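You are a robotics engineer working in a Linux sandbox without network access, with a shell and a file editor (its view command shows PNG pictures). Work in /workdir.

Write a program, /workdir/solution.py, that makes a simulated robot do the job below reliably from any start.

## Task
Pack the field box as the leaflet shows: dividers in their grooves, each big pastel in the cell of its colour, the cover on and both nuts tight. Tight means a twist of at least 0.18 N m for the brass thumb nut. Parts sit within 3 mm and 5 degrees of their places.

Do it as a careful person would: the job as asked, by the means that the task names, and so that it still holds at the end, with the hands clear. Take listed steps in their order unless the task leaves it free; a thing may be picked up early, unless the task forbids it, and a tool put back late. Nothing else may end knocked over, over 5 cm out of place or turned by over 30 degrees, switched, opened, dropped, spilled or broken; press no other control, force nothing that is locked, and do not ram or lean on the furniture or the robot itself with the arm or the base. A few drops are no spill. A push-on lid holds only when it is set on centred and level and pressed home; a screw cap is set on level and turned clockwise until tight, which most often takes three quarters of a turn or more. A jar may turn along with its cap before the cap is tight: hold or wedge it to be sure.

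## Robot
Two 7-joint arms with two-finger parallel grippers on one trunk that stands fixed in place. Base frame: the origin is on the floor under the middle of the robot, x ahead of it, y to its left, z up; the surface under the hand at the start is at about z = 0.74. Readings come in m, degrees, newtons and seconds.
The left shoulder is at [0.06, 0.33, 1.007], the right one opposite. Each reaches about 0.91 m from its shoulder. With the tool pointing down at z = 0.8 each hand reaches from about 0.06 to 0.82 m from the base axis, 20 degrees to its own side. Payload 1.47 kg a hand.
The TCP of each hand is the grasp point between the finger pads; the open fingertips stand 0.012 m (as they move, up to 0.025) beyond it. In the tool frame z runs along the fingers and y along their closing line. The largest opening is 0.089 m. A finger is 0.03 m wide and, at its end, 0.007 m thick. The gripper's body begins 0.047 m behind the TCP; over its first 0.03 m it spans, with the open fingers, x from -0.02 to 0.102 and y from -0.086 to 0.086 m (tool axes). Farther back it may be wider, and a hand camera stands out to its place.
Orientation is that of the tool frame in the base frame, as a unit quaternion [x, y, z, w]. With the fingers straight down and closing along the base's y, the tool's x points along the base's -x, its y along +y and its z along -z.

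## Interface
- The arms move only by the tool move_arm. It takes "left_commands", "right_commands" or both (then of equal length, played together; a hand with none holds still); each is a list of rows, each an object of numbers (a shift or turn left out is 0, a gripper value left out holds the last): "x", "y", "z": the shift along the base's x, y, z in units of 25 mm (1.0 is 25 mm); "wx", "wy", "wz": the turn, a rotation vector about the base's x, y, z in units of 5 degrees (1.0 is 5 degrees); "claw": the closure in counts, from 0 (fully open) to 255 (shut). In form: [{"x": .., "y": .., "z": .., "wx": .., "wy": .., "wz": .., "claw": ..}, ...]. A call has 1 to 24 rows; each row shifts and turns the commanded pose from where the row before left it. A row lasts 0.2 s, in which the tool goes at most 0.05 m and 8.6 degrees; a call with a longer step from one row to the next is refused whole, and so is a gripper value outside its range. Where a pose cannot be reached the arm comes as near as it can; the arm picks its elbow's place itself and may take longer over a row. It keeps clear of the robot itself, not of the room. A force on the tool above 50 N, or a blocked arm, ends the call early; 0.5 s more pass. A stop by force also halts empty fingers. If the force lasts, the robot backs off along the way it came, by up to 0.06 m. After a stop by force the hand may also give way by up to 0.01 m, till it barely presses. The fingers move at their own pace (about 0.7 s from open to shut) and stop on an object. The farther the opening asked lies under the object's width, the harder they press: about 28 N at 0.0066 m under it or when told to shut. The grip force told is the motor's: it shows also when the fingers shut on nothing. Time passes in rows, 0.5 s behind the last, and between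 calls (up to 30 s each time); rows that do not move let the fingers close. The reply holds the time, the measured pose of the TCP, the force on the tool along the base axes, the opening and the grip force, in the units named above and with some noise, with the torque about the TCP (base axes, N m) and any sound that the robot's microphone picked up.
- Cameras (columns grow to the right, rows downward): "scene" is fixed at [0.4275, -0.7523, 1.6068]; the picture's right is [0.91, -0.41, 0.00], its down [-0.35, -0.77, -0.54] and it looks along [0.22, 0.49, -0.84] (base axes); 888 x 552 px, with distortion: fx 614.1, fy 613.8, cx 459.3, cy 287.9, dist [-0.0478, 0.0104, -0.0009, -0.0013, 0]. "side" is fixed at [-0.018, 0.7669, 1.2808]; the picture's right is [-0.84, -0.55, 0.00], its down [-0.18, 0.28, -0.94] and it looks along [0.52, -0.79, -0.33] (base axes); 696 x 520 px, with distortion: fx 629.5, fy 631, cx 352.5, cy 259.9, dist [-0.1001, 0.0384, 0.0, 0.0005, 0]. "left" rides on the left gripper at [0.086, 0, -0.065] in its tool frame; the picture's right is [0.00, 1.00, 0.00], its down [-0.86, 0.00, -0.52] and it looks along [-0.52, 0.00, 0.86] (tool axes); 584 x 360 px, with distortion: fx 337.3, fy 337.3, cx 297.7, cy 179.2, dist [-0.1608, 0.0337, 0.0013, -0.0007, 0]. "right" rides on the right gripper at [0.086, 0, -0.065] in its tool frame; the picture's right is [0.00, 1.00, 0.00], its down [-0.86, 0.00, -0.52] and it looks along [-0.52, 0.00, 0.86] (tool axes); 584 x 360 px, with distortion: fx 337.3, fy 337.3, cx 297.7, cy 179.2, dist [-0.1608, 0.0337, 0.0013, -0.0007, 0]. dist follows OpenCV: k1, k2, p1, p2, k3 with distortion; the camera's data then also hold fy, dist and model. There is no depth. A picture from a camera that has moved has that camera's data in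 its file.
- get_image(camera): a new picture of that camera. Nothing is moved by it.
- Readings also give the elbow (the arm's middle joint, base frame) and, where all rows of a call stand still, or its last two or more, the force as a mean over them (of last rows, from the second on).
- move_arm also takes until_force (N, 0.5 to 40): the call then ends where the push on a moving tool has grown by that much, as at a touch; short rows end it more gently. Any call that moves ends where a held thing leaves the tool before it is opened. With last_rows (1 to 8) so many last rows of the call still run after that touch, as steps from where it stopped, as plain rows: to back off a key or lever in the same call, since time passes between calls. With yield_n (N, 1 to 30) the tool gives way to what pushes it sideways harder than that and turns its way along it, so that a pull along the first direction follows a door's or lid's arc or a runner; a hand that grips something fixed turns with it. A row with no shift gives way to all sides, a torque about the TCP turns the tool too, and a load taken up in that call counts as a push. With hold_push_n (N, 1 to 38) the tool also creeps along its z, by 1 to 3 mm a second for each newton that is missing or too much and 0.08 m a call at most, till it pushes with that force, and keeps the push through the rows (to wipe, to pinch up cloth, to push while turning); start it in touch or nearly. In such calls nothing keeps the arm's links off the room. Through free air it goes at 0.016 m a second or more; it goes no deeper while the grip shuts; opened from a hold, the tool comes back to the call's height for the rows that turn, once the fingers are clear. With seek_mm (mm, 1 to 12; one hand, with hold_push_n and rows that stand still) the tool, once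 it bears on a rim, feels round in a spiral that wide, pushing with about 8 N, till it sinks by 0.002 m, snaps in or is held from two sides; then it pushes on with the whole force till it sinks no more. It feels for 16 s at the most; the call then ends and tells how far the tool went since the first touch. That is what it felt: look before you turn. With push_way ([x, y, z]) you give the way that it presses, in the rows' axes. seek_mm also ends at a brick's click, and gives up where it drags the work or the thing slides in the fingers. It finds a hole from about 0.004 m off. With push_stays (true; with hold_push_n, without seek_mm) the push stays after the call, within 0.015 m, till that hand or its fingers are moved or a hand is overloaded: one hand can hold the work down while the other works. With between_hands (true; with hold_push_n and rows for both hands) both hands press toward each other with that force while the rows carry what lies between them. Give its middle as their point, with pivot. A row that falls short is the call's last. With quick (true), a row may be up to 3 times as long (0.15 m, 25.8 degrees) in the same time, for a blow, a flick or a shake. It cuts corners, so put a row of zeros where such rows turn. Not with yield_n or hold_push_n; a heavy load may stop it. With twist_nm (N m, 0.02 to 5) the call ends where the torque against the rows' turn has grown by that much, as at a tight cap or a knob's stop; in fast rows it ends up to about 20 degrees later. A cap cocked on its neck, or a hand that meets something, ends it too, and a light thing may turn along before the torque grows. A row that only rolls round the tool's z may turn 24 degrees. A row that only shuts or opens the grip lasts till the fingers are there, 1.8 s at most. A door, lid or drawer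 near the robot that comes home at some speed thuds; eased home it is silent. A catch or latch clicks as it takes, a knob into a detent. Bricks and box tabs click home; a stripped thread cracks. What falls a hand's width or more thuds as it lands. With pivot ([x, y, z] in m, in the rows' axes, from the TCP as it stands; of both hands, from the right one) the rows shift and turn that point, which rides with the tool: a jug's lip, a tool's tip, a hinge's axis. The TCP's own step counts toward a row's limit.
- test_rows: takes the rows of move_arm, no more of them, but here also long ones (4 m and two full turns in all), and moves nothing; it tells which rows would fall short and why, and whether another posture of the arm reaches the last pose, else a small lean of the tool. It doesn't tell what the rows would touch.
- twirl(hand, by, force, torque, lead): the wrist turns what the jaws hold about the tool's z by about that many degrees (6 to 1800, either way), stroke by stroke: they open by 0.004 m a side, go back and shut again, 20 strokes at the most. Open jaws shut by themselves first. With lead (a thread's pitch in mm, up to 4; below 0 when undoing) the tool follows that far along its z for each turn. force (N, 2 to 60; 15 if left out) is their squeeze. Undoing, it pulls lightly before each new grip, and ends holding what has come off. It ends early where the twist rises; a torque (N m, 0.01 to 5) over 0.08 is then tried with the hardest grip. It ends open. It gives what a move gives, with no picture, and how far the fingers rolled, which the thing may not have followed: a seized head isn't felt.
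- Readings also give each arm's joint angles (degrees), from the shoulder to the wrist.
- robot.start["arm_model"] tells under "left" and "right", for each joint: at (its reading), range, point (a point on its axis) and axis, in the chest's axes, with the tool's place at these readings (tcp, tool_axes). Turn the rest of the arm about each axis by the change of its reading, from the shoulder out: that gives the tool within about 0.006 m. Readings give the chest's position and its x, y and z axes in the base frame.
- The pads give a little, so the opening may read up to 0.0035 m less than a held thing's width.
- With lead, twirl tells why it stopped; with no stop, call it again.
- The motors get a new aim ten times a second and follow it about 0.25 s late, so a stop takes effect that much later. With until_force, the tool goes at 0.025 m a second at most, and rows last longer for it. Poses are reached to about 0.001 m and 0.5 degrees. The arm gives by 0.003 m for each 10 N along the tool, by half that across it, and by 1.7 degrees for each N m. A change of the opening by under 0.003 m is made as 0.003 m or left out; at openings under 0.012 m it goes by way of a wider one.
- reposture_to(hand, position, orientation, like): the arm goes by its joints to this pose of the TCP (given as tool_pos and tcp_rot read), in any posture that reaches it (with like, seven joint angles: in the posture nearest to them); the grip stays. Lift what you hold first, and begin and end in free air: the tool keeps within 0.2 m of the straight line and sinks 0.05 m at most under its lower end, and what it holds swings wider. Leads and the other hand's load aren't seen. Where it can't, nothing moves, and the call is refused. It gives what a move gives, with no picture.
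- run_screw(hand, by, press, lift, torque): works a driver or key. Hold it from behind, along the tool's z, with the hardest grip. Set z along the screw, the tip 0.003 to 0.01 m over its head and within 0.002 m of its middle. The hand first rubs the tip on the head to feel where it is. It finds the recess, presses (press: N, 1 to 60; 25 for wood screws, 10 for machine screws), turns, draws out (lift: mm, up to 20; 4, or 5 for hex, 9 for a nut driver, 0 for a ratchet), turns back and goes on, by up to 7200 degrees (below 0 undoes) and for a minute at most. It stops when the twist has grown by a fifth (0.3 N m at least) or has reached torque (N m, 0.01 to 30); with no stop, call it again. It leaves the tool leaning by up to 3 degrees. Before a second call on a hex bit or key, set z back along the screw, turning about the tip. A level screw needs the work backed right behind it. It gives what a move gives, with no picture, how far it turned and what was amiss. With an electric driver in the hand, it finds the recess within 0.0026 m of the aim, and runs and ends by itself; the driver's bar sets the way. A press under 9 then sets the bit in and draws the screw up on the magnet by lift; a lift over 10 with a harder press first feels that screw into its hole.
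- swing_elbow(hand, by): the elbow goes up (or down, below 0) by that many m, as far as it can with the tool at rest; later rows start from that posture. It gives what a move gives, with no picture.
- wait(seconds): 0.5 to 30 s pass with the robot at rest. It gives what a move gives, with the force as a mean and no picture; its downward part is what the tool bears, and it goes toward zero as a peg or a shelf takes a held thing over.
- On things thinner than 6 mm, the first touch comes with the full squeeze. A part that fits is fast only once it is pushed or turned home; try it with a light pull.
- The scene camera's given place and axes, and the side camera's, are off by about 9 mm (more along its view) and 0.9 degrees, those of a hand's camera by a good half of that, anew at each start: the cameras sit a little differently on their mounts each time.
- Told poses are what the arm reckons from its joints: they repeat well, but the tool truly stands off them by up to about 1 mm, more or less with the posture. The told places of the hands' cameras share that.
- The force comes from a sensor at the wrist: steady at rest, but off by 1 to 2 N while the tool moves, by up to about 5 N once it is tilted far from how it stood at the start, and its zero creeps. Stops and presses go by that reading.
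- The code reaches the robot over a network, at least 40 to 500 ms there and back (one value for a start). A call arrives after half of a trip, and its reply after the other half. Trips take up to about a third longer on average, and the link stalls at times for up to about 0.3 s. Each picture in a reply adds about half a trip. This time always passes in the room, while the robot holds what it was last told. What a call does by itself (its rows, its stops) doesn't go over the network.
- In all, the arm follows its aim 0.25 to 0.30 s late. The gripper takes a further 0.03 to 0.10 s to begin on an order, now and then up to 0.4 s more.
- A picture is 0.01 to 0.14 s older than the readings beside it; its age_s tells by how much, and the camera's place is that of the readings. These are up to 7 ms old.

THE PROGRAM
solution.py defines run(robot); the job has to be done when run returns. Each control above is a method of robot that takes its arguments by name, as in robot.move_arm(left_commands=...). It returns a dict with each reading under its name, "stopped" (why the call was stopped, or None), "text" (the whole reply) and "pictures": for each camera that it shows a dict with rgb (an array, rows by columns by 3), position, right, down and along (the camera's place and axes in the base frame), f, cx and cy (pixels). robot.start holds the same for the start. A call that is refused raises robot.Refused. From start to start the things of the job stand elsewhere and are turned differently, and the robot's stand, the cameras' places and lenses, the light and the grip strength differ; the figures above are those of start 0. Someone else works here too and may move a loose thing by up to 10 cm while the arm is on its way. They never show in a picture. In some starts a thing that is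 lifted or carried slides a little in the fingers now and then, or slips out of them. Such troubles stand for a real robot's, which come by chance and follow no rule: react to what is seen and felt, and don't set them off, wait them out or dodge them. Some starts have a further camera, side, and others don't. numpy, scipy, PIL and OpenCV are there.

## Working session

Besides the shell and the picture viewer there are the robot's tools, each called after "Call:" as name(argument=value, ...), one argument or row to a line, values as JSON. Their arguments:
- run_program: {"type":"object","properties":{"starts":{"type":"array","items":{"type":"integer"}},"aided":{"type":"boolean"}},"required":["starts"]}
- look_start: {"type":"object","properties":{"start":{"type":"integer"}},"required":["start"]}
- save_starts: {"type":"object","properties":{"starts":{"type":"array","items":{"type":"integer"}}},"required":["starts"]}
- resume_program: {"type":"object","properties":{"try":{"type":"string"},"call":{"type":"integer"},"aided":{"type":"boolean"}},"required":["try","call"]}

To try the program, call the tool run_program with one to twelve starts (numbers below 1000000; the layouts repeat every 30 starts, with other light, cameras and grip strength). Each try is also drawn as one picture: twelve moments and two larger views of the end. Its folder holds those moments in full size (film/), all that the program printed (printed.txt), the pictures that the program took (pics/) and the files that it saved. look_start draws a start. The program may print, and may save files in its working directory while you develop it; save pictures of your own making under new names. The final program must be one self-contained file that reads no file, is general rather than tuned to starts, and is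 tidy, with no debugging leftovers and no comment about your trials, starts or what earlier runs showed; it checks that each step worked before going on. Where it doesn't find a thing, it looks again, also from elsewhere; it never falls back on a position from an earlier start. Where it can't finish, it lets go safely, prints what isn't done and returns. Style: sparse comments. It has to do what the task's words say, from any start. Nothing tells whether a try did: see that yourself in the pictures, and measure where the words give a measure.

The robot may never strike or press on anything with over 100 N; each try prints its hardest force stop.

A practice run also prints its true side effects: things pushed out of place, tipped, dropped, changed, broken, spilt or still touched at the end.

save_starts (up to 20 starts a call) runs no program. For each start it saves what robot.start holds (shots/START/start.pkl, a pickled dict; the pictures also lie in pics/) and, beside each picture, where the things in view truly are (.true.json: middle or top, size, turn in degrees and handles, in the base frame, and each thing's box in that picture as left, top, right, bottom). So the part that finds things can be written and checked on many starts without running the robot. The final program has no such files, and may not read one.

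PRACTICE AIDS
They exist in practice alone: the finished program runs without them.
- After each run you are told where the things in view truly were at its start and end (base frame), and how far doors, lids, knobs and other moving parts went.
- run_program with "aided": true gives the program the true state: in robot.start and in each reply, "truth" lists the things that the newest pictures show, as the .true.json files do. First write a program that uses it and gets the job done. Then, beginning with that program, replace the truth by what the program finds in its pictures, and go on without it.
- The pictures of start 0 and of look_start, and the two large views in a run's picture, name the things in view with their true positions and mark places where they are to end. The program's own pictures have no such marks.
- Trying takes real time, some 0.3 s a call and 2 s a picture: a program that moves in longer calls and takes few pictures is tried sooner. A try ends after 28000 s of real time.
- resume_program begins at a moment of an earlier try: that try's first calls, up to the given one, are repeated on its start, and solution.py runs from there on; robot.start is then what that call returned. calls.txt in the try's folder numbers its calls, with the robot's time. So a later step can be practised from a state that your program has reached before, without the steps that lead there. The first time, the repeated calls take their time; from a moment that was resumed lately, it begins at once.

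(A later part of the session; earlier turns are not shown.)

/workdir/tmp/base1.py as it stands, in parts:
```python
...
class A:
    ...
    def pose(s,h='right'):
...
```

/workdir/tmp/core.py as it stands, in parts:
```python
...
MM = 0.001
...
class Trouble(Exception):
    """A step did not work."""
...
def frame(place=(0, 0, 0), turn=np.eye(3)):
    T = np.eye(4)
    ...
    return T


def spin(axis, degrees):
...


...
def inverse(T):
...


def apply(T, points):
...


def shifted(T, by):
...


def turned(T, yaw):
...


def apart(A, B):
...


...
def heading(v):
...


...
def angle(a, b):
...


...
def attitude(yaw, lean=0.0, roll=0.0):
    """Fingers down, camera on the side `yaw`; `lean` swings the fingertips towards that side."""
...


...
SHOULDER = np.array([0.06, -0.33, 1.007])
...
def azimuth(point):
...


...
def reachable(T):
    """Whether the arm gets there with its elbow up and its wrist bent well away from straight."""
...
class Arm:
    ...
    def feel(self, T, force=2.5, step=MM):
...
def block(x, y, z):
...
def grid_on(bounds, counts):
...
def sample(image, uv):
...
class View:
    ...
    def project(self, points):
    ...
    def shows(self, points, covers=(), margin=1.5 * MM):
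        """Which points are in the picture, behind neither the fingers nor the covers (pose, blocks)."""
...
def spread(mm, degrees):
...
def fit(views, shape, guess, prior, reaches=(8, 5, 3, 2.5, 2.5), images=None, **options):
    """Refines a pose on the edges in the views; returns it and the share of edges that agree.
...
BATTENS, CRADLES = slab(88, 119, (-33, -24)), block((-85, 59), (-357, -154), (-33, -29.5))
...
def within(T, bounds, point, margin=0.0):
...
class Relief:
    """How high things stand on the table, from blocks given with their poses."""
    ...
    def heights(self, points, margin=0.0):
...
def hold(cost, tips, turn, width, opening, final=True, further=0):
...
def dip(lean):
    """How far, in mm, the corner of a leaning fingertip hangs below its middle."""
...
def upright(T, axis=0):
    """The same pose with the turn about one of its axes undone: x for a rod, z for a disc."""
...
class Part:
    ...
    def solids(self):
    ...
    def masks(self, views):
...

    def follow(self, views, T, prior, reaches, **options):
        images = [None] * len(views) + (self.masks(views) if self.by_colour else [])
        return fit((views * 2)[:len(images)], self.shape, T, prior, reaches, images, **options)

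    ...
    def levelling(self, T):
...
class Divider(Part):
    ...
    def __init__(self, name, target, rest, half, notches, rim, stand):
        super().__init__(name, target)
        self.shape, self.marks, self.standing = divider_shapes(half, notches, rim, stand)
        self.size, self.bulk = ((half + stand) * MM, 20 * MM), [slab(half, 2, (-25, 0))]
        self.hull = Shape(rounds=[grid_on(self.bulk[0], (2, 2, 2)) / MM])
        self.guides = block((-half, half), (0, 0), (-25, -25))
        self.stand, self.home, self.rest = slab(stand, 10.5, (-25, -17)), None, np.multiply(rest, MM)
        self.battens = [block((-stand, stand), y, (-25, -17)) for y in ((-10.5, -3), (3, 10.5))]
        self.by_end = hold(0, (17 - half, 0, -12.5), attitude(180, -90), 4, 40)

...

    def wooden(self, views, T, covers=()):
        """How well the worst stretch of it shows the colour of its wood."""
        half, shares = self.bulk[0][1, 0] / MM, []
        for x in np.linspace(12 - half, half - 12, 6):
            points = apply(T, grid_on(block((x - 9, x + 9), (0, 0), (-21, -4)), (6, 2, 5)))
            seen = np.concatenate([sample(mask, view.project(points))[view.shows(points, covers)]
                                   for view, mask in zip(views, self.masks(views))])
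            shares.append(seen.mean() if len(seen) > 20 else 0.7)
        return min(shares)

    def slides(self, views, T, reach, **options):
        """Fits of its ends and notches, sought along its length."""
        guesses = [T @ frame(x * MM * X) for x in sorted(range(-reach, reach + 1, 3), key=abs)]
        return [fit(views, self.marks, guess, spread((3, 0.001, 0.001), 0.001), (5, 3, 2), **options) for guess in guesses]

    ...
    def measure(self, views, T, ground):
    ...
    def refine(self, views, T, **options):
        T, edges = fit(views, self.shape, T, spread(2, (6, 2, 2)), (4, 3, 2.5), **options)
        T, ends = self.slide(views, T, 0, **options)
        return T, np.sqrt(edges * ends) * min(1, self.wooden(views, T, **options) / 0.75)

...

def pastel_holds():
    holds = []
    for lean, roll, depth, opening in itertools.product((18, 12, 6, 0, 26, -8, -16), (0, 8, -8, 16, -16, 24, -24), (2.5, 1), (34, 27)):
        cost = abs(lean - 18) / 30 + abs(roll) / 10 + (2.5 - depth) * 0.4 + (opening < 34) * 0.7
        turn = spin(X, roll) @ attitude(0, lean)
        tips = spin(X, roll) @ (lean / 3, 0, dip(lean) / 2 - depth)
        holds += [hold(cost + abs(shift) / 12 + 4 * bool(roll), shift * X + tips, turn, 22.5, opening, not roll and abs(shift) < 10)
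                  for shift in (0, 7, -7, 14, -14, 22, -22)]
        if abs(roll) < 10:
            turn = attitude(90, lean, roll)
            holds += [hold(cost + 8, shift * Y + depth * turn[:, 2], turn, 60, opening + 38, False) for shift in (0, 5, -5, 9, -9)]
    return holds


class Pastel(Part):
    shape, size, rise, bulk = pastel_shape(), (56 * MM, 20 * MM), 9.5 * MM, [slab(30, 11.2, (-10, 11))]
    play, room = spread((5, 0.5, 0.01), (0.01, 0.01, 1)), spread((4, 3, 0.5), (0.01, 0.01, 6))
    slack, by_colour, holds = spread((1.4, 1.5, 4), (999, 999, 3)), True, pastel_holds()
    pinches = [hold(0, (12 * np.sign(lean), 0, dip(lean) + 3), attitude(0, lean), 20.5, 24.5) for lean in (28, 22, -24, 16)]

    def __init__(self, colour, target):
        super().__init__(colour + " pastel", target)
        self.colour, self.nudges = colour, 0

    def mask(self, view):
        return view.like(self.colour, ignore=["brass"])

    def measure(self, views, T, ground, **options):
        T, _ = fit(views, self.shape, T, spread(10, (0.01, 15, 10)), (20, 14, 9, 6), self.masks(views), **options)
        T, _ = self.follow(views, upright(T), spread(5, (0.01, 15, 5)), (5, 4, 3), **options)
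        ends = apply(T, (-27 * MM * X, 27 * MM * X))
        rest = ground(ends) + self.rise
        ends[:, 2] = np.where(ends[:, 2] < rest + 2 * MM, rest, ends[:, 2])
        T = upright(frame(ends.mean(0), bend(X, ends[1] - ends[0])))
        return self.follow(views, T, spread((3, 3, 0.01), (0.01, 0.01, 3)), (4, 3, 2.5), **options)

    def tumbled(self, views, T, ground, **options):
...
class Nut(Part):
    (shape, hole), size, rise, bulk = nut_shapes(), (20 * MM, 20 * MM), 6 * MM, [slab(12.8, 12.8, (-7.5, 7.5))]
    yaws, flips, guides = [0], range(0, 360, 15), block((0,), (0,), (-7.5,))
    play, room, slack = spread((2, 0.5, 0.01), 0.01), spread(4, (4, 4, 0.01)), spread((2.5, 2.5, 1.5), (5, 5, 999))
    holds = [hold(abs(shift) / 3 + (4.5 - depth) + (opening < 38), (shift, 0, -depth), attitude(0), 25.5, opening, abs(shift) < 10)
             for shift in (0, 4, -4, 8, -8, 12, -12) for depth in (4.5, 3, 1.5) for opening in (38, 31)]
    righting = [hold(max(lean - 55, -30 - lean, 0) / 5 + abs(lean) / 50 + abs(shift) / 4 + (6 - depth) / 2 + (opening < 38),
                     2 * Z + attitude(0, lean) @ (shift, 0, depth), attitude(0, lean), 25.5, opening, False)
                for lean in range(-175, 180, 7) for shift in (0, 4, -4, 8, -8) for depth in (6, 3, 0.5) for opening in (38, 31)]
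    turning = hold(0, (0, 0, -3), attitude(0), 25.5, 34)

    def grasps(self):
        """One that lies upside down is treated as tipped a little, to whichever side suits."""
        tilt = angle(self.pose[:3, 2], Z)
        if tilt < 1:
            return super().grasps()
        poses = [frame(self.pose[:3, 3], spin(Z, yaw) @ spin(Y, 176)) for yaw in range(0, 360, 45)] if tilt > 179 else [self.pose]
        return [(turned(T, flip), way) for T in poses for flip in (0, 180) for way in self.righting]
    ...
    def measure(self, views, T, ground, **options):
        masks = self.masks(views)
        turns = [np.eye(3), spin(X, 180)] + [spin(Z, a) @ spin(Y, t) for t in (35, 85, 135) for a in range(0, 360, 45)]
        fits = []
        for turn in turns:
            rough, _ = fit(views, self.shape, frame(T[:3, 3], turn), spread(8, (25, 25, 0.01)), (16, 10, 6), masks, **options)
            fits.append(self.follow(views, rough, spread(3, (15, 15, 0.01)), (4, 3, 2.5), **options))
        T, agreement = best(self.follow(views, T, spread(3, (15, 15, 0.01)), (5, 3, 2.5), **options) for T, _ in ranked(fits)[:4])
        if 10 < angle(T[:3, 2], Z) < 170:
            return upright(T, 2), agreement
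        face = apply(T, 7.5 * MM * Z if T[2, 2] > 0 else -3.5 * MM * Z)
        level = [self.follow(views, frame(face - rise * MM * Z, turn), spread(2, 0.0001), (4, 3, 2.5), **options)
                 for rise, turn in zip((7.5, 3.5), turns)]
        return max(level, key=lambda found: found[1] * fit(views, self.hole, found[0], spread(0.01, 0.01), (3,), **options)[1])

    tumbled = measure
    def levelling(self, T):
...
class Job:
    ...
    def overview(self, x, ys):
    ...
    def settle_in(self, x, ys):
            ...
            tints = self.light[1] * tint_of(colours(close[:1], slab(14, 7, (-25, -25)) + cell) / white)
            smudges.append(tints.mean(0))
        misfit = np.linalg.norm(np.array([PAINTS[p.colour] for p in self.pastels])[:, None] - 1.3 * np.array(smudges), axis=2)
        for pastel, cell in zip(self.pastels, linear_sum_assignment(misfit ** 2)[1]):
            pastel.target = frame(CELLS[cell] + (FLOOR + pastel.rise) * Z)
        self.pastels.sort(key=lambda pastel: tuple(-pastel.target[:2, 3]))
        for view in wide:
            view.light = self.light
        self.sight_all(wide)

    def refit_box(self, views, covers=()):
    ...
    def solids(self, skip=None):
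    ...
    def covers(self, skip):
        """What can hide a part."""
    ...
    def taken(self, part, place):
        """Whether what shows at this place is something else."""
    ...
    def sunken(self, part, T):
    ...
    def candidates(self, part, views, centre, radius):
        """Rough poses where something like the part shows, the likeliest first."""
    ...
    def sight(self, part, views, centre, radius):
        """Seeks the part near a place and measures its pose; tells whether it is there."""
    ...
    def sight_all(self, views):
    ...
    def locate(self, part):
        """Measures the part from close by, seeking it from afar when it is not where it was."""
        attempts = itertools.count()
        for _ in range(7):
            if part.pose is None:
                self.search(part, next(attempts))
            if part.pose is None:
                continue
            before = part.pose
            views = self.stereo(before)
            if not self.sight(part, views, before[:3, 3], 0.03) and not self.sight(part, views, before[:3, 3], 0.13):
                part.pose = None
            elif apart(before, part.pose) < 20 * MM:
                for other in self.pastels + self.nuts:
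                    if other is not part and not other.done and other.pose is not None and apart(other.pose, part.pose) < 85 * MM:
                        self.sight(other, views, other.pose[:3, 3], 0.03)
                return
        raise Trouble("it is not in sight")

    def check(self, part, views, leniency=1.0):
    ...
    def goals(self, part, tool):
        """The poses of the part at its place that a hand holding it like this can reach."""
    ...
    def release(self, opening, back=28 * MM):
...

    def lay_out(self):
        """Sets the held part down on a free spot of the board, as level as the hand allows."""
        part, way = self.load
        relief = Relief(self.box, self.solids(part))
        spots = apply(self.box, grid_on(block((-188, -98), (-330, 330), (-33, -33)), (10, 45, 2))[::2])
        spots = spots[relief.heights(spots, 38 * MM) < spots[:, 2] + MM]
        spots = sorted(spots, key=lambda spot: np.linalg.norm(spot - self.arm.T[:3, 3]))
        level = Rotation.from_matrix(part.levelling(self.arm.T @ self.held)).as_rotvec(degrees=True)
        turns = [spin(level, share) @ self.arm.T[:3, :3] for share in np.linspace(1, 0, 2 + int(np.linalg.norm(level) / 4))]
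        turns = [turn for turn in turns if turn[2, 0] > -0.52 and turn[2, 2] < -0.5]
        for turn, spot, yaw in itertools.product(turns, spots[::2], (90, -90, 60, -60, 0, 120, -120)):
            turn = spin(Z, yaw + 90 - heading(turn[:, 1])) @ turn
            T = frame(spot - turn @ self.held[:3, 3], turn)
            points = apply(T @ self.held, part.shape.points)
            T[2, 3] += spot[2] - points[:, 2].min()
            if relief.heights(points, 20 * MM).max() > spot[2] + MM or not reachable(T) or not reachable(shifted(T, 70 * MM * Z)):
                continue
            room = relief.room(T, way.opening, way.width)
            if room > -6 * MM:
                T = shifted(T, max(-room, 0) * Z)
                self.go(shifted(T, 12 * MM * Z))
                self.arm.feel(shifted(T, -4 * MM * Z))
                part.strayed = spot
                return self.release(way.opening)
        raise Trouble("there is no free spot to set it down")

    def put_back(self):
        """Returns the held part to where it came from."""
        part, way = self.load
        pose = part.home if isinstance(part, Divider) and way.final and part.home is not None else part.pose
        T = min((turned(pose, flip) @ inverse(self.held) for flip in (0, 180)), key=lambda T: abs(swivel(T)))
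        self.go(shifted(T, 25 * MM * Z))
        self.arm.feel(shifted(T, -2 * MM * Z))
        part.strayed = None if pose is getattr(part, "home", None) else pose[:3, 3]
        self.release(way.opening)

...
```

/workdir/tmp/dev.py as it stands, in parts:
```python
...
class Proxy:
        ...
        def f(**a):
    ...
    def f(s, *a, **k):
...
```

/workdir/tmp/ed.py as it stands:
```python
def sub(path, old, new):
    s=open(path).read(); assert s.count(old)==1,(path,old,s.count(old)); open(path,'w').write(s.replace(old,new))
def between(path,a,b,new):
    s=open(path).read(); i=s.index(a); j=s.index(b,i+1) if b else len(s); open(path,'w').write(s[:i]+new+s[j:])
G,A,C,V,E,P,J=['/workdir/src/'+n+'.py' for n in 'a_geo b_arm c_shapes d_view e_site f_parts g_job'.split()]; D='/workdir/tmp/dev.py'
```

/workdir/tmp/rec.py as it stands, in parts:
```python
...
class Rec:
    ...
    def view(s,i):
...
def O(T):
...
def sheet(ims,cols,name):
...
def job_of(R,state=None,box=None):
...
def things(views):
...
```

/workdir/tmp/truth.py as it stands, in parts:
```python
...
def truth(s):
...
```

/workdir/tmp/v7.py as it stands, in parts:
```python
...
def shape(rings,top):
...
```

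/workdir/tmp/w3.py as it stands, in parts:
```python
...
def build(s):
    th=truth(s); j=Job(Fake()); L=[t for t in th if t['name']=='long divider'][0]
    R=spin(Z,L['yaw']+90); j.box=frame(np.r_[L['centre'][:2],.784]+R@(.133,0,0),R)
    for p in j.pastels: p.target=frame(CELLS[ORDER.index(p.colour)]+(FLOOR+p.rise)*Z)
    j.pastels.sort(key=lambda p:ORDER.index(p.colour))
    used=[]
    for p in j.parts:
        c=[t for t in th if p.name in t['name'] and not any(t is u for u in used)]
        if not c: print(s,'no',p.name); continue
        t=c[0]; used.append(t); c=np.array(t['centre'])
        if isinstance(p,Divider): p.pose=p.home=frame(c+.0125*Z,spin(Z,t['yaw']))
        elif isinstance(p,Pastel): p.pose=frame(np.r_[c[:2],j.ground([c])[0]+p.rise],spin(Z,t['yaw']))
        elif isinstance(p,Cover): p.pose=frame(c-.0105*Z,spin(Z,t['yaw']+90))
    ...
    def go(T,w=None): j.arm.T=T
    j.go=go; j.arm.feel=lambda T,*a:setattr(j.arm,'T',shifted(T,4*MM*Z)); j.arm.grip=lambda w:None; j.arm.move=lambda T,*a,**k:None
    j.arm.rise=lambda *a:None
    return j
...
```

View /workdir/tmp/a.png

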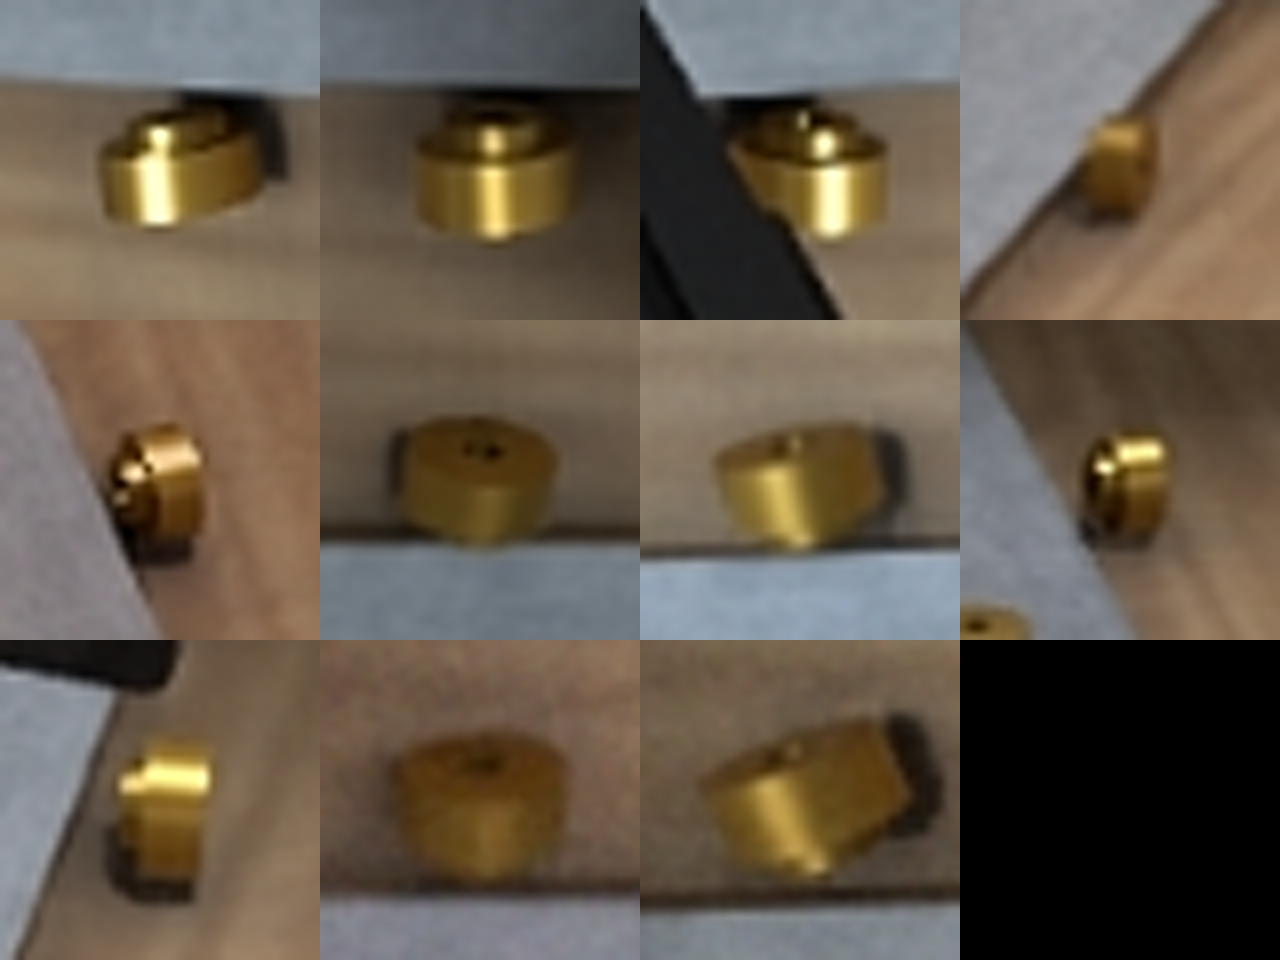

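```bash
cd /workdir/tmp; cat > w1.py <<'E'
from rec import *
R=Rec('031_start47'); j=job_of(R); V=[R.view(i) for i in range(3)]
j.sight_all(V); th=things(V)
p=j.nuts[1]
for T,s in j.candidates(p,V,apply(j.box,(-.1,0,0)),.5)[:6]:
    S,a=p.measure(V,T,j.ground); print(O(T),round(s,2),O(S),round(a,2),j.taken(p,S[:3,3]),j.sunken(p,S))
p=[p for p in j.pastels if p.colour=='yellow'][0]; j.nuts[0].pose=None;p.pose=None
for T,s in j.candidates(p,V,apply(j.box,(-.1,0,0)),.5)[:6]:
    S,a=p.measure(V,T,j.ground); print(O(T),round(s,2),O(S),round(a,2),j.taken(p,S[:3,3]),j.sunken(p,S))
sheet([np.uint8(np.repeat(m[...,None],3,2)*255) for m in j.nuts[1].masks(V)+p.masks(V)],3,'a.png')
E
python w1.py
```

```text
(507.2 -435.6 756.6 y0.0 p0.0 t0.0) 0.66 (507.5 -433.9 753.0 y-43.8 p-20.3 t20.3) 0.94 False True
(683.6 -166.4 756.6 y0.0 p0.0 t0.0) 0.29 (680.1 -173.6 760.4 y-106.1 p-25.4 t154.6) 0.46 False False
(686.7 -414.0 756.6 y0.0 p0.0 t0.0) 0.12 (684.4 -416.1 759.2 y89.9 p-73.2 t106.8) 0.6 False True
(510.3 -299.5 756.6 y0.0 p0.0 t0.0) 0.08 (508.4 -317.2 758.9 y173.6 p-36.8 t36.8) 0.67 True False
(508.2 -318.6 760.1 y70.0 p0.0 t0.0) 0.42 (502.2 -334.3 760.1 y71.2 p-0.0 t0.0) 0.47 False False
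(492.2 -697.8 760.1 y160.0 p0.0 t0.0) 0.28 (494.1 -707.9 763.9 y150.2 p-14.8 t14.8) 0.56 False False
(514.5 -296.3 760.1 y70.0 p0.0 t0.0) 0.27 (514.2 -298.8 760.1 y71.4 p0.0 t0.0) 0.3 False False
(489.0 -312.2 760.1 y170.0 p0.0 t0.0) 0.22 (489.0 -313.5 756.1 y172.9 p-8.5 t8.5) 0.36 False True
(527.3 -324.9 760.1 y150.0 p0.0 t0.0) 0.21 (525.3 -325.9 760.1 y151.0 p-0.0 t0.0) 0.39 False False
(498.6 -318.6 760.1 y20.0 p0.0 t0.0) 0.19 (490.1 -322.2 760.1 y20.1 p-0.0 t0.0) 0.4 False False
```

View /workdir/tmp/a.png

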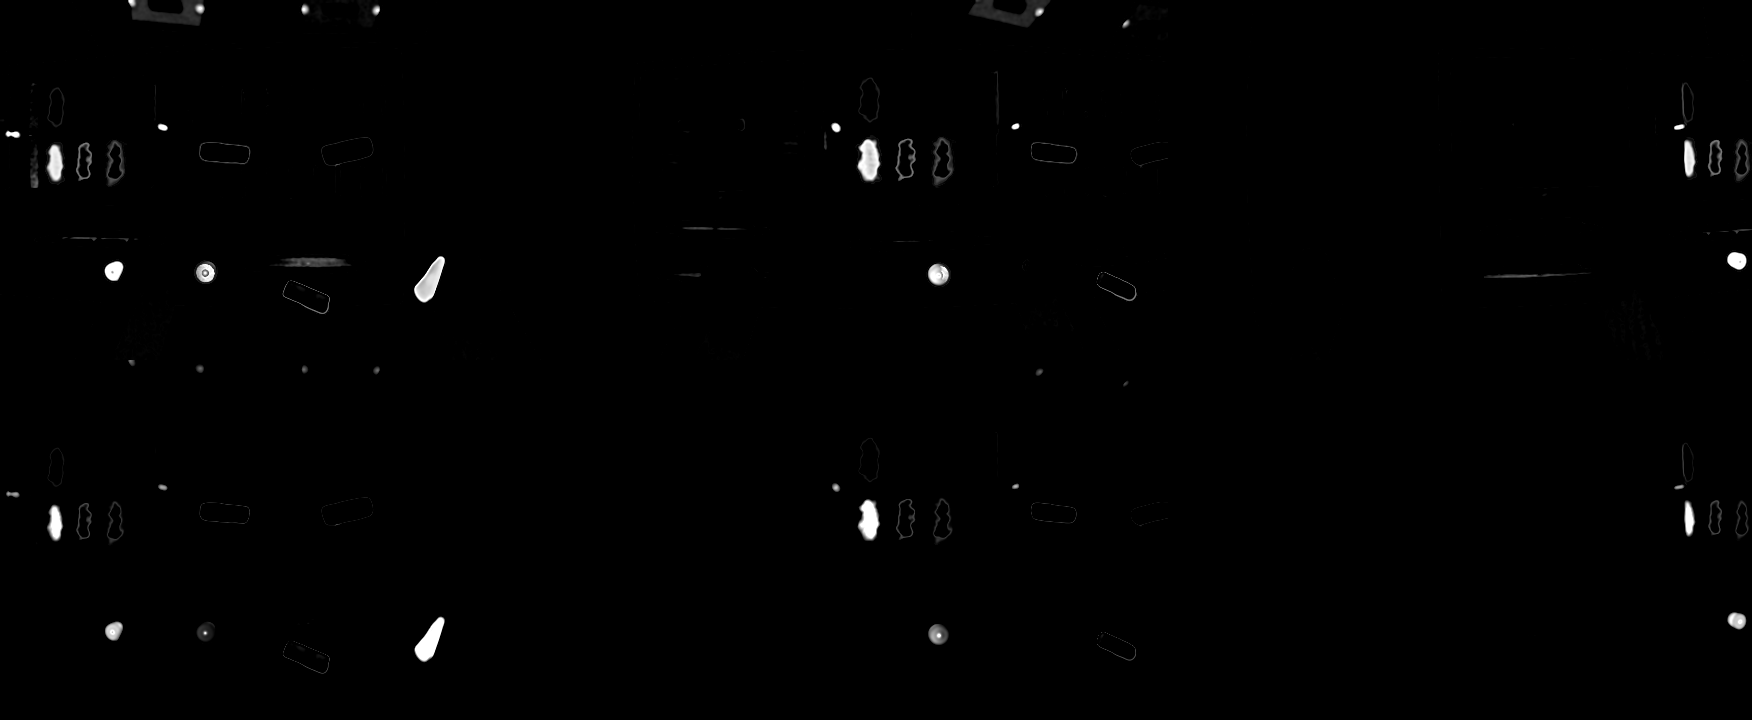

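```bash
cd /workdir/tmp; cp -r ../src src_v4; cat > e20.py <<'E'
from ed import *
# colour fill
between(P,'    def wooden(self','    def slides(self','')
sub(P,'''    def follow(self, views, T, prior''','''    def coloured(self, views, T, covers=()):
        """How well the worst of its patches shows its colour."""
        shares = []
        for patch in self.patches:
            points = apply(T, grid_on(patch, (6, 2, 5)))
            seen = np.concatenate([sample(mask, view.project(points))[view.shows(points, covers)]
                                   for view, mask in zip(views, self.masks(views))])
            shares.append(seen.mean() if len(seen) > 20 else 0.7)
        return min(shares)

    def follow(self, views, T, prior''')
sub(P,'self.wooden(','self.coloured(')
sub(P,'''        self.guides = block((-half, half), (0, 0), (-25, -25))
''','''        self.guides = block((-half, half), (0, 0), (-25, -25))
        self.patches = [block((x - 9, x + 9), (0, 0), (-21, -4)) for x in np.linspace(12 - half, half - 12, 6)]
''')
sub(P,'''    pinches = [''','''    patches = [block((x - 6, x + 6), (-3, 3), (-3, 5)) for x in (-18, 0, 18)]
    pinches = [''')
sub(P,'''    turning = hold''','''    patches = [block((x - 3, x + 3), (y - 3, y + 3), (-2, 6)) for x, y in ((7, 0), (-7, 0), (0, 7), (0, -7))]
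    turning = hold''')
E
python e20.py; cat > w6.py <<'E'
from rec import *
import glob
from collections import defaultdict
D=defaultdict(list)
for d in sorted(glob.glob('/workdir/runs/0[23]*')):
    run=os.path.basename(d)
    if run<'020': continue
    try: R=Rec(run)
    except Exception: continue
    j=job_of(R)
    for e in R.events:
        if e['kind']=='located' and ('pastel' in e['name'] or e['name']=='nut'):
            p=[p for p in j.parts if p.name==e['name']][0]; V=[R.view(e['view']-1),R.view(e['view'])]
            D[p.name].append((round(float(p.coloured(V,e['T'])),2),run[:3]+run[9:],e['view'],bool(within(e['box'],BATTENS,e['T'][:3,3]))))
for k,v in D.items(): print(k,len(v),np.median([x[0] for x in v]),sorted(v)[:5])
E
time python w6.py
```

```text
green pastel 24 1.0 [(1.0, '0203', 34, False), (1.0, '0230', 41, False), (1.0, '02310', 40, False), (1.0, '02319', 34, False), (1.0, '02319', 37, False)]
teal pastel 16 1.0 [(0.99, '02319', 43, False), (1.0, '0203', 40, False), (1.0, '0230', 47, False), (1.0, '02310', 46, False), (1.0, '0235', 43, False)]
blue pastel 24 1.0 [(0.98, '02713', 64, False), (0.99, '02711', 61, True), (0.99, '02713', 67, False), (1.0, '0203', 49, False), (1.0, '0203', 52, False)]
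purple pastel 23 1.0 [(1.0, '0203', 58, False), (1.0, '0230', 62, False), (1.0, '02310', 58, False), (1.0, '02319', 55, False), (1.0, '02319', 65, True)]
yellow pastel 30 0.98 [(0.95, '03147', 81, False), (0.96, '03147', 78, False), (0.96, '03147', 111, False), (0.96, '03147', 114, False), (0.96, '03147', 123, False)]
orange pastel 32 0.97 [(0.9, '02713', 95, False), (0.92, '02713', 89, False), (0.94, '03147', 87, False), (0.95, '03145', 79, False), (0.96, '02310', 70, False)]
red pastel 20 0.96 [(0.89, '02714', 105, True), (0.91, '0235', 117, True), (0.91, '03147', 95, False), (0.92, '0230', 86, False), (0.95, '0203', 76, False)]
brown pastel 29 0.93 [(0.75, '02319', 103, True), (0.76, '02319', 108, True), (0.77, '02713', 109, False), (0.83, '0230', 122, True), (0.87, '02319', 94, False)]
nut 66 0.81 [(0.53, '0203', 115, False), (0.6, '02914', 4, False), (0.61, '02712', 141, False), (0.65, '03014', 7, False), (0.75, '0203', 109, False)]
real	0m14.760s
user	0m14.273s
sys	0m0.564s
```

```bash
cd /workdir/tmp; cat > e21.py <<'E'
from ed import *
sub(P,'''    def coloured(self, views, T, covers=()):
        """How well the worst of its patches shows its colour."""
        shares = []
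''','''    def coloured(self, views, T, enough, covers=()):
        """From 0 to 1, how well the worst of its patches shows its colour."""
        shares = [enough]
''')
sub(P,'        return min(shares)\n','        return min(shares) / enough\n')
sub(P,'min(1, self.coloured(views, T, **options) / 0.75)','self.coloured(views, T, 0.75, **options)')
sub(P,'''        return self.follow(views, T, spread((3, 3, 0.01), (0.01, 0.01, 3)), (4, 3, 2.5), **options)
''','''        T, agreement = self.follow(views, T, spread((3, 3, 0.01), (0.01, 0.01, 3)), (4, 3, 2.5), **options)
        return T, agreement * self.coloured(views, T, 0.65, **options)
''')
sub(P,'''        if 10 < angle(T[:3, 2], Z) < 170:
            return upright(T, 2), agreement
''','''        colour = self.coloured(views, T, 0.5, **options)
        if 10 < angle(T[:3, 2], Z) < 170:
            return upright(T, 2), agreement * colour
''')
sub(P,'''        return max(level, key=lambda found: found[1] * fit(views, self.hole, found[0], spread(0.01, 0.01), (3,), **options)[1])
''','''        T, agreement = max(level, key=lambda f: f[1] * fit(views, self.hole, f[0], spread(0.01, 0.01), (3,), **options)[1])
        return T, agreement * colour
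''')
# more pastel leans
between(P,'def pastel_holds','class Pastel','''def pastel_holds():
    holds, leans, rolls = [], (18, 12, 6, 0, 26, -8, -16, 34, 42), (0, 8, -8, 16, -16, 24, -24)
    for lean, roll, depth, opening in itertools.product(leans, rolls, (2.5, 1), (34, 27)):
        cost = abs(lean - 18) / 30 + abs(roll) / 10 + (2.5 - depth) * 0.4 + (opening < 34) * 0.7
        turn, fits = spin(X, roll) @ attitude(0, lean), not roll and lean < 30
        tips = spin(X, roll) @ (lean / 3, 0, dip(lean) / 2 - depth)
        holds += [hold(cost + abs(shift) / 12 + 4 * (not fits), shift * X + tips, turn, 22.5, opening, fits and abs(shift) < 10)
                  for shift in (0, 7, -7, 14, -14, 22, -22)]
        if abs(roll) < 10:
            turn = attitude(90, lean, roll)
            holds += [hold(cost + 8, shift * Y + depth * turn[:, 2], turn, 60, opening + 38, False) for shift in (0, 5, -5, 9, -9)]
    return holds


''')
sub(J,'        self.sight_all(wide)\n','        self.sight_all(wide + self.overview(x - 0.12, np.array(ys) - 0.14))\n')
sub(J,'''                for other in self.pastels + self.nuts:
                    if other is not part and not other.done and other.pose is not None and apart(other.pose, part.pose) < 85 * MM:
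                        self.sight(other, views, other.pose[:3, 3], 0.03)
                return
        raise Trouble("it is not in sight")
''','''                return self.sight_round(part, views)
        raise Trouble("it is not in sight")

    def sight_round(self, part, views):
        """Measures the small parts close to a part, also such as may have come there unseen."""
        for other in self.pastels + self.nuts:
            distance = 0 if other.pose is None else apart(other.pose, part.pose)
            if other is part or other.done or distance > 0.17:
                continue
            if 0 < distance < 85 * MM:
                if self.sight(other, views, other.pose[:3, 3], 0.03):
                    continue
                if all(view.shows(other.pose[None, :3, 3], self.covers(other)) for view in views):
                    other.pose = None
            if other.pose is None or not isinstance(other, Nut):
                self.sight(other, views, part.pose[:3, 3], 85 * MM)
''')
between(J,'    def lay_out(self)','    def put_back','''    def free_poses(self, part, way):
        """Poses of the hand that set the held part down on the board, the most level and the handiest first."""
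        relief = Relief(self.box, self.solids(part))
        spots = apply(self.box, grid_on(block((-188, 52), (-330, 330), (-33, -33)), (17, 45, 2))[::2])
        spots = sorted(spots[relief.heights(spots, 38 * MM) < spots[:, 2] + MM], key=lambda spot: (
            np.linalg.norm(spot - self.arm.T[:3, 3]) + 3 * max(np.linalg.norm(spot - SHOULDER), 0.65)))
        level = Rotation.from_matrix(part.levelling(self.arm.T @ self.held)).as_rotvec(degrees=True)
        turns = [spin(level, share) @ self.arm.T[:3, :3] for share in np.linspace(1, 0, 2 + int(np.linalg.norm(level) / 4))]
        turns = [turn for turn in turns if turn[2, 0] > -0.52 and turn[2, 2] < -0.5]
        for turn, spot, yaw in itertools.product(turns, spots, (90, -90, 60, -60, 0, 120, -120)):
            turn = spin(Z, yaw + 90 - heading(turn[:, 1])) @ turn
            T = frame(spot - turn @ self.held[:3, 3], turn)
            points = apply(T @ self.held, part.shape.points)
            T[2, 3] += spot[2] - points[:, 2].min()
            if reachable(T) and reachable(shifted(T, 70 * MM * Z)) and relief.heights(points, 20 * MM).max() < spot[2] + MM:
                room = relief.room(T, way.opening, way.width)
                if room > -6 * MM:
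                    yield shifted(T, max(-room, 0) * Z)

    def lay_out(self):
        """Sets the held part down where it can be taken better; it feels whether the spot is really free."""
        (part, way), blocked = self.load, []
        for T in self.free_poses(part, way):
            if len(blocked) < 4 and all(apart(T, other) > 60 * MM for other in blocked):
                self.go(shifted(T, 30 * MM * Z))
                self.arm.feel(shifted(T, -4 * MM * Z), 2.5, 2 * MM)
                if self.arm.T[2, 3] < T[2, 3] + 9 * MM:
                    part.strayed = (T @ self.held)[:3, 3]
                    return self.release(way.opening)
                blocked.append(T)
        raise Trouble("there is no free spot to set it down")

''')
E
python e21.py; sed -i 's/j.arm.feel=lambda T,\*a:/j.arm.feel=lambda T,*a,**k:/' w3.py; time OMP_NUM_THREADS=1 python w3.py | grep -v ") $"; grep -h "r feel" ../runs/0[23]*/log.txt | head -0; for f in ../runs/02[0-9]*/log.txt ../runs/03*/log.txt; do awk '/chose/{nf=($0~/False/)} nf&&/r feel/{last=$0} nf&&/^==/{if(last)print last; last=""; nf=0}' $f; done | grep -o "e \[.*\] \[" | awk -F'[][]' '{n=split($2,a," "); printf "%s ", a[n]}'
```

```text
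2 box(0.73 -0.20) green  ['1.8L', '0.0']; orange ['8.0L', '0.2']; nut ['4.3L', '0.0']
3 box(0.73 -0.20) blue p ['5.8L', '0.0']; nut ['3.7L', '0.0']; nut(502.0 -352.0 750.0 y-60.0 p-24.0 t24.0) ['NOROOM']
4 box(0.73 -0.20) orange ['1.8L', '0.0']
5 box(0.73 -0.20) green  ['1.6L', '0.0']
6 box(0.73 -0.20) red pa ['2.1L', '0.0']
8 box(0.73 -0.20) yellow ['2.2L', '0.0']
9 box(0.73 -0.20) yellow ['1.6L', '0.0']; nut(501.0 -201.0 752.0 y-88.0 p-90.0 t90.0) ['NOROOM']
10 box(0.68 -0.25) orange ['1.2L', '0.0']
12 box(0.68 -0.20) green  ['2.2L', '0.0']; blue p ['6.2L', '0.0']; nut(453.0 -317.0 751.0 y78.0 p-47.0 t47.0) ['NOROOM']
13 box(0.73 -0.20) orange ['6.2L', '0.0']
14 box(0.73 -0.20) green  ['6.2L', '0.0']; blue p ['2.5L', '0.0']; nut ['4.1L', '0.0']
15 box(0.73 -0.20) green  ['2.1L', '0.0']; orange ['1.8L', '0.0']
16 box(0.73 -0.20) blue p ['2.5L', '0.0']; cover(735.0 143.0 756.5 y-9.0 p0.0 t0.0) ['2.4L', 'NOSPOT']; nut ['3.7L', '0.0']; nut ['2.3L', '0.0']
18 box(0.73 -0.25) orange(776.0 -645.0 749.5 y-4.0 p0.0 t0.0) ['NOROOM']
20 box(0.73 -0.20) orange ['7.6L', '0.0']
22 box(0.73 -0.20) nut(497.0 -188.0 752.0 y-80.0 p-90.0 t90.0) ['NOROOM']
25 box(0.68 -0.25) green  ['1.4L', '0.0']; blue p ['5.8L', '0.0']; yellow ['8.0L', '0.4']; orange ['3.0']
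26 box(0.73 -0.20) yellow ['1.6L', '0.0']
28 box(0.73 -0.20) orange(773.0 -590.0 749.5 y161.0 p0.0 t0.0) ['NOROOM']
29 box(0.73 -0.20) blue p(783.0 -595.0 749.5 y-173.0 p0.0 t0.0) ['NOROOM']
1.9 3.2 3.2 3.7 5.8 4. 4.4 3.2 1.7 3.4 1.8 3.7 2.6 3.5 2.7 2.4 2.3 4.5 4.3 4. 3.9 3.5 4. 4.2 4.2 4. 4. 4.1 4.2 3.9 4. 4. 4.1 3.9 3.5 4.2 3.8 3.9 4. 4.1 4.1 4.1 4.4 3.8 4.4 2.7 2.6 2.1 2.1 2.1 2.2 2.2 2.3 2.1 2. 2. 2.2 2. 16.1 2. 
real	0m48.658s
user	1m33.779s
sys	0m0.087s
```

```bash
cd /workdir/tmp; cat > w7.py <<'E'
from w3 import *
for s,name in ((18,'orange'),(28,'orange'),(29,'blue')):
    j=build(s); p=[p for p in j.pastels if p.colour==name][0]
    print(s,O(p.pose),np.int32(apply(inverse(j.box),p.pose[:3,3])*1e3),'dist %.3f'%np.linalg.norm((p.pose[:3,3]-SHOULDER)[:2]),'az %.0f'%azimuth(p.pose[:3,3]))
    rel=Relief(j.box,j.solids(p))
    for roll in (-32,-24,-16,-8,0,8,16,24):
        line='%4d'%roll
        for lean in (18,26,34,42,50):
            pose=turned(p.pose,180*(p.pose[0,0]<0))
            turn=spin(X,roll)@attitude(0,lean); best_=None
            for shift in (0,-14,-22):
                tips=spin(X,roll)@(lean/3,0,dip(lean)/2-1); w=hold(0,shift*X+tips,turn,22.5,27); T=pose@w.tool
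                line+=' %s%s%5.1f'%('R' if reachable(T) else '-','R' if reachable(T@frame(-.05*Z)) else '-',rel.room(T,w.opening,w.width)*1e3)
            line+=' |'
        print(line)
j=build(16); p=j.cover
for q in j.dividers+j.pastels: q.pose=j.box@q.target; q.done=True
for y in (.143,.12,.1,.08,.06):
    print(y,[(round(angle(w.tool[:3,2],-Z)),int(reachable(shifted(frame((.735,y,.756))@w.tool,0))),int(reachable(shifted(frame((.735,y,.756))@w.tool,.07*Z))),len(j.goals(p,w.tool))) for w in p.holds])
E
python w7.py
```

```text
18 (776.0 -645.0 749.5 y-4.0 p0.0 t0.0) [  45 -395  -34] dist 0.782 az -24
 -32 RR-15.1 RR-15.1 RR-15.1 | ---15.9 ---15.9 ---15.9 | ---16.7 ---16.7 ---16.7 | ---17.4 ---17.4 ---17.4 | ---20.2 ---20.2 ---20.2 |
 -24 RR-12.8 RR-12.8 RR-12.8 | R--13.6 ---13.6 ---13.6 | ---14.5 ---14.5 ---14.5 | ---15.2 ---15.2 ---15.2 | ---15.9 ---15.9 ---15.9 |
 -16 RR-10.2 RR-10.2 RR-10.2 | RR-11.2 RR-11.2 RR-11.2 | ---12.0 ---12.0 ---12.0 | ---12.8 ---12.8 ---12.8 | ---13.6 ---13.6 ---13.6 |
  -8 RR -7.5 RR -7.5 RR -7.5 | RR -8.5 RR -8.5 RR -8.5 | -- -9.4 -- -9.4 -- -9.4 | ---10.2 ---10.2 ---10.2 | ---10.9 ---10.9 ---10.9 |
   0 RR -4.8 RR -4.8 RR -4.8 | RR -5.8 RR -5.8 RR -5.8 | RR -6.7 -- -6.7 -- -6.7 | -- -7.5 -- -7.5 -- -7.5 | -- -8.2 -- -8.2 -- -8.2 |
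   8 -R -2.8 RR -2.8 RR -3.2 | RR -3.7 RR -3.7 RR -4.2 | RR -4.7 RR -4.7 RR -4.7 | -- -5.5 -- -5.5 -- -5.5 | -- -6.2 -- -6.2 -- -6.2 |
  16 -- -0.8 -- -0.8 -R -1.6 | RR -1.8 RR -1.8 RR -2.5 | RR -2.7 RR -2.7 RR -3.4 | -- -3.5 -- -3.5 -- -4.2 | -- -4.2 -- -4.2 -- -4.9 |
  24 -- -1.8 -- -1.8 -- -1.8 | -R -2.6 RR -2.6 RR -2.6 | RR -3.5 RR -3.5 RR -3.5 | RR -4.2 -R -4.2 -- -4.2 | -- -4.9 -- -4.9 -- -4.9 |
28 (773.0 -590.0 749.5 y161.0 p0.0 t0.0) [  42 -389  -34] dist 0.759 az -20
 -32 RR-15.1 RR-15.1 RR-15.1 | RR-15.9 RR-18.0 RR-15.9 | ---23.6 ---23.6 ---16.7 | ---30.0 ---30.0 ---30.0 | ---37.2 ---37.2 ---37.2 |
 -24 RR-12.8 RR-12.8 RR-12.8 | RR-13.6 RR-13.6 RR-13.6 | ---14.5 ---14.5 ---14.5 | ---16.5 ---16.5 ---16.5 | ---24.2 ---24.2 ---24.2 |
 -16 RR-10.2 RR-10.2 RR-10.2 | RR-11.2 RR-11.2 RR-11.2 | ---12.0 ---12.0 ---12.0 | ---12.8 ---12.8 ---12.8 | ---13.6 ---13.6 ---13.6 |
  -8 RR -7.5 RR -7.5 RR -7.5 | RR -8.5 RR -8.5 RR -8.5 | -- -9.4 -- -9.4 -- -9.4 | ---10.2 ---10.2 ---10.2 | ---10.9 ---10.9 ---10.9 |
   0 RR -4.8 RR -4.8 RR -4.8 | RR -5.8 RR -5.8 RR -5.8 | -- -6.7 -- -6.7 -- -6.7 | -- -7.5 -- -7.5 -- -7.5 | -- -8.2 -- -8.2 -- -8.2 |
   8 RR -3.2 RR -3.2 RR -3.2 | RR -4.2 RR -4.2 RR -4.2 | -- -5.1 -- -5.1 -- -5.1 | -- -5.9 -- -5.9 -- -5.9 | -- -6.6 -- -6.6 -- -6.6 |
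  16 RR -1.6 RR -1.6 RR -1.6 | RR -2.5 RR -2.5 RR -2.5 | -- -3.4 -- -3.4 -- -3.4 | -- -4.2 -- -4.2 -- -4.2 | -- -4.9 -- -4.9 -- -4.9 |
  24 RR -1.8 RR -1.8 RR -1.8 | RR -2.6 RR -2.6 RR -2.6 | -- -3.5 -- -3.5 -- -3.5 | -- -4.2 -- -4.2 -- -4.2 | -- -4.9 -- -4.9 -- -4.9 |
29 (783.0 -595.0 749.5 y-173.0 p0.0 t0.0) [  52 -394  -34] dist 0.770 az -20
 -32 RR-15.5 ---15.5 ---12.8 | ---18.4 ---18.4 ---14.0 | ---22.0 ---20.9 ---16.3 | ---25.9 ---24.8 ---19.1 | ---30.3 ---26.4 ---21.4 |
 -24 RR-12.8 RR-12.8 RR-12.8 | ---13.6 ---13.6 ---13.6 | ---14.8 ---14.8 ---14.5 | ---19.1 ---18.3 ---15.2 | ---23.8 ---23.8 ---15.9 |
 -16 RR-10.2 RR-10.2 RR-10.2 | RR-11.2 RR-11.2 ---11.2 | ---12.0 ---12.0 ---12.0 | ---12.8 ---12.8 ---12.8 | ---17.3 ---17.3 ---13.6 |
  -8 RR -7.5 RR -7.5 RR -7.5 | RR -8.5 RR -8.5 RR -8.5 | -- -9.4 -- -9.4 -- -9.4 | ---10.2 ---10.2 ---10.2 | ---10.9 ---10.9 ---10.9 |
   0 RR -4.8 RR -4.8 RR -4.8 | RR -5.8 RR -5.8 RR -5.8 | RR -6.7 RR -6.7 RR -6.7 | -- -7.5 -- -7.5 -- -7.5 | -- -8.2 -- -8.2 -- -8.2 |
   8 -R -2.2 RR -2.2 RR -2.2 | RR -3.2 RR -3.2 RR -3.2 | RR -4.7 RR -4.1 RR -4.1 | -- -5.5 -- -4.9 -- -4.9 | -- -6.2 -- -5.6 -- -5.6 |
  16 --  0.3 --  0.3 --  0.3 | RR -0.6 RR -0.6 RR -0.6 | RR -2.7 RR -1.5 RR -1.5 | RR -3.5 RR -2.3 RR -2.3 | -- -4.2 -- -4.2 -- -3.0 |
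  24 -- -1.8 -- -1.8 -- -1.8 | -- -2.6 -R -2.6 RR -2.6 | RR -3.5 RR -3.5 RR -3.5 | RR -4.2 RR -4.2 RR -4.2 | -- -4.9 -- -4.9 -- -4.9 |
0.143 [(4, 0, 0, 1), (10, 0, 0, 1), (16, 0, 0, 1), (22, 0, 0, 1), (28, 0, 0, 0), (34, 0, 0, 0), (40, 1, 1, 0), (46, 1, 1, 0)]
0.12 [(4, 0, 0, 1), (10, 0, 0, 1), (16, 0, 0, 1), (22, 0, 0, 1), (28, 0, 0, 0), (34, 1, 1, 0), (40, 1, 1, 0), (46, 0, 1, 0)]
0.1 [(4, 0, 0, 1), (10, 0, 0, 1), (16, 0, 0, 1), (22, 0, 0, 1), (28, 1, 1, 0), (34, 1, 1, 0), (40, 1, 1, 0), (46, 0, 0, 0)]
0.08 [(4, 0, 0, 1), (10, 0, 0, 1), (16, 0, 0, 1), (22, 1, 1, 1), (28, 1, 1, 0), (34, 1, 1, 0), (40, 1, 1, 0), (46, 0, 0, 0)]
0.06 [(4, 0, 0, 1), (10, 0, 0, 1), (16, 0, 0, 1), (22, 1, 1, 1), (28, 1, 1, 0), (34, 1, 1, 0), (40, 0, 1, 0), (46, 0, 0, 0)]
```

```bash
cd /workdir/tmp; cat > e22.py <<'E'
from ed import *
sub(P,'itertools.product(leans, rolls, (2.5, 1), (34, 27))','itertools.product(leans, rolls, (2.5, 1, -1, -3), (34, 27))')
sub(P,'not roll and lean < 30','not roll and lean < 30 and depth > 0')
sub(P,'(2.5 - depth) * 0.4','(2.5 - depth) * (0.4 if depth > 0 else 0.8)')
sub(P,'-16, 34, 42)','-16, 34)')
sub(J,'''        spots = apply(self.box, grid_on(block((-188, 52), (-330, 330), (-33, -33)), (17, 45, 2))[::2])
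        spots = sorted(spots[relief.heights(spots, 38 * MM) < spots[:, 2] + MM], key=lambda spot: (
            np.linalg.norm(spot - self.arm.T[:3, 3]) + 3 * max(np.linalg.norm(spot - SHOULDER), 0.65)))
''','''        spots = apply(self.box, grid_on(block((-188, -98), (-330, 330), (-33, -33)), (10, 45, 2))[::2])
        spots = spots[relief.heights(spots, 38 * MM) < spots[:, 2] + MM]
        spots = sorted(spots, key=lambda spot: np.linalg.norm(spot - self.arm.T[:3, 3]))[::2]
''')
sub(J,'the most level and the handiest first','the most level and the nearest first')
sub(J,'''(90, -90, 60, -60, 0, 120, -120)):
            turn = spin(Z, yaw + 90 - heading''','''(-90, 90, -120, 120, -60, 60, 0)):
            turn = spin(Z, yaw - 90 - heading''')
E
python e22.py; time OMP_NUM_THREADS=1 python w3.py | grep -v ") $"; python - <<'E'
from truth import truth
for s,n in ((18,'orange'),(28,'orange'),(29,'blue')): print([t for t in truth(s) if n in t['name']][0])
E
```

```text
2 box(0.73 -0.20) green  ['1.8L', '0.0']; orange ['8.0L', '0.2']; nut ['4.3L', '0.0']
3 box(0.73 -0.20) blue p ['5.8L', '0.0']; nut ['3.7L', '0.0']; nut(502.0 -352.0 750.0 y-60.0 p-24.0 t24.0) ['NOROOM']
4 box(0.73 -0.20) orange ['1.8L', '0.0']
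5 box(0.73 -0.20) green  ['1.6L', '0.0']
6 box(0.73 -0.20) red pa ['2.1L', '0.0']
8 box(0.73 -0.20) yellow ['2.2L', '0.2']
9 box(0.73 -0.20) yellow ['1.6L', '0.2']; nut(501.0 -201.0 752.0 y-88.0 p-90.0 t90.0) ['NOROOM']
10 box(0.68 -0.25) orange ['1.2L', '0.0']
12 box(0.68 -0.20) green  ['2.2L', '0.2']; blue p ['6.2L', '0.2']; nut(453.0 -317.0 751.0 y78.0 p-47.0 t47.0) ['NOROOM']
13 box(0.73 -0.20) orange ['6.2L', '0.0']
14 box(0.73 -0.20) green  ['6.2L', '0.0']; blue p ['2.5L', '0.0']; nut ['4.1L', '0.0']
15 box(0.73 -0.20) green  ['2.1L', '0.0']; orange ['1.8L', '0.0']
16 box(0.73 -0.20) blue p ['2.5L', '0.0']; cover(735.0 143.0 756.5 y-9.0 p0.0 t0.0) ['2.4L', 'NOSPOT']; nut ['3.7L', '0.0']; nut ['2.3L', '0.0']
18 box(0.73 -0.25) orange ['8.7L', '0.0']
20 box(0.73 -0.20) orange ['7.6L', '0.2']
22 box(0.73 -0.20) nut(497.0 -188.0 752.0 y-80.0 p-90.0 t90.0) ['NOROOM']
25 box(0.68 -0.25) green  ['1.4L', '0.0']; blue p ['5.8L', '0.0']; yellow ['8.0L', '0.4']; orange ['3.0']
26 box(0.73 -0.20) yellow ['1.6L', '0.2']
28 box(0.73 -0.20) orange ['8.6L', '0.0']
29 box(0.73 -0.20) blue p ['8.7L', '0.0']
{'name': 'big orange pastel', 'centre': [0.776, -0.645, 0.75], 'size': [0.06, 0.023, 0.02], 'yaw': -4.0, 'tilt': 0, 'foot_top_z': [0.74, 0.76], 'box': [-11, 256, 7, 282]}
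{'name': 'big orange pastel', 'centre': [0.773, -0.59, 0.756], 'size': [0.06, 0.023, 0.02], 'yaw': 161.0, 'tilt': 33, 'foot_top_z': [0.735, 0.777]}
{'name': 'big blue pastel', 'centre': [0.783, -0.595, 0.75], 'size': [0.06, 0.023, 0.02], 'yaw': -173.0, 'tilt': 0, 'foot_top_z': [0.74, 0.76], 'box': [-12, 245, 4, 274]}
real	1m18.780s
user	2m32.469s
sys	0m0.127s
```

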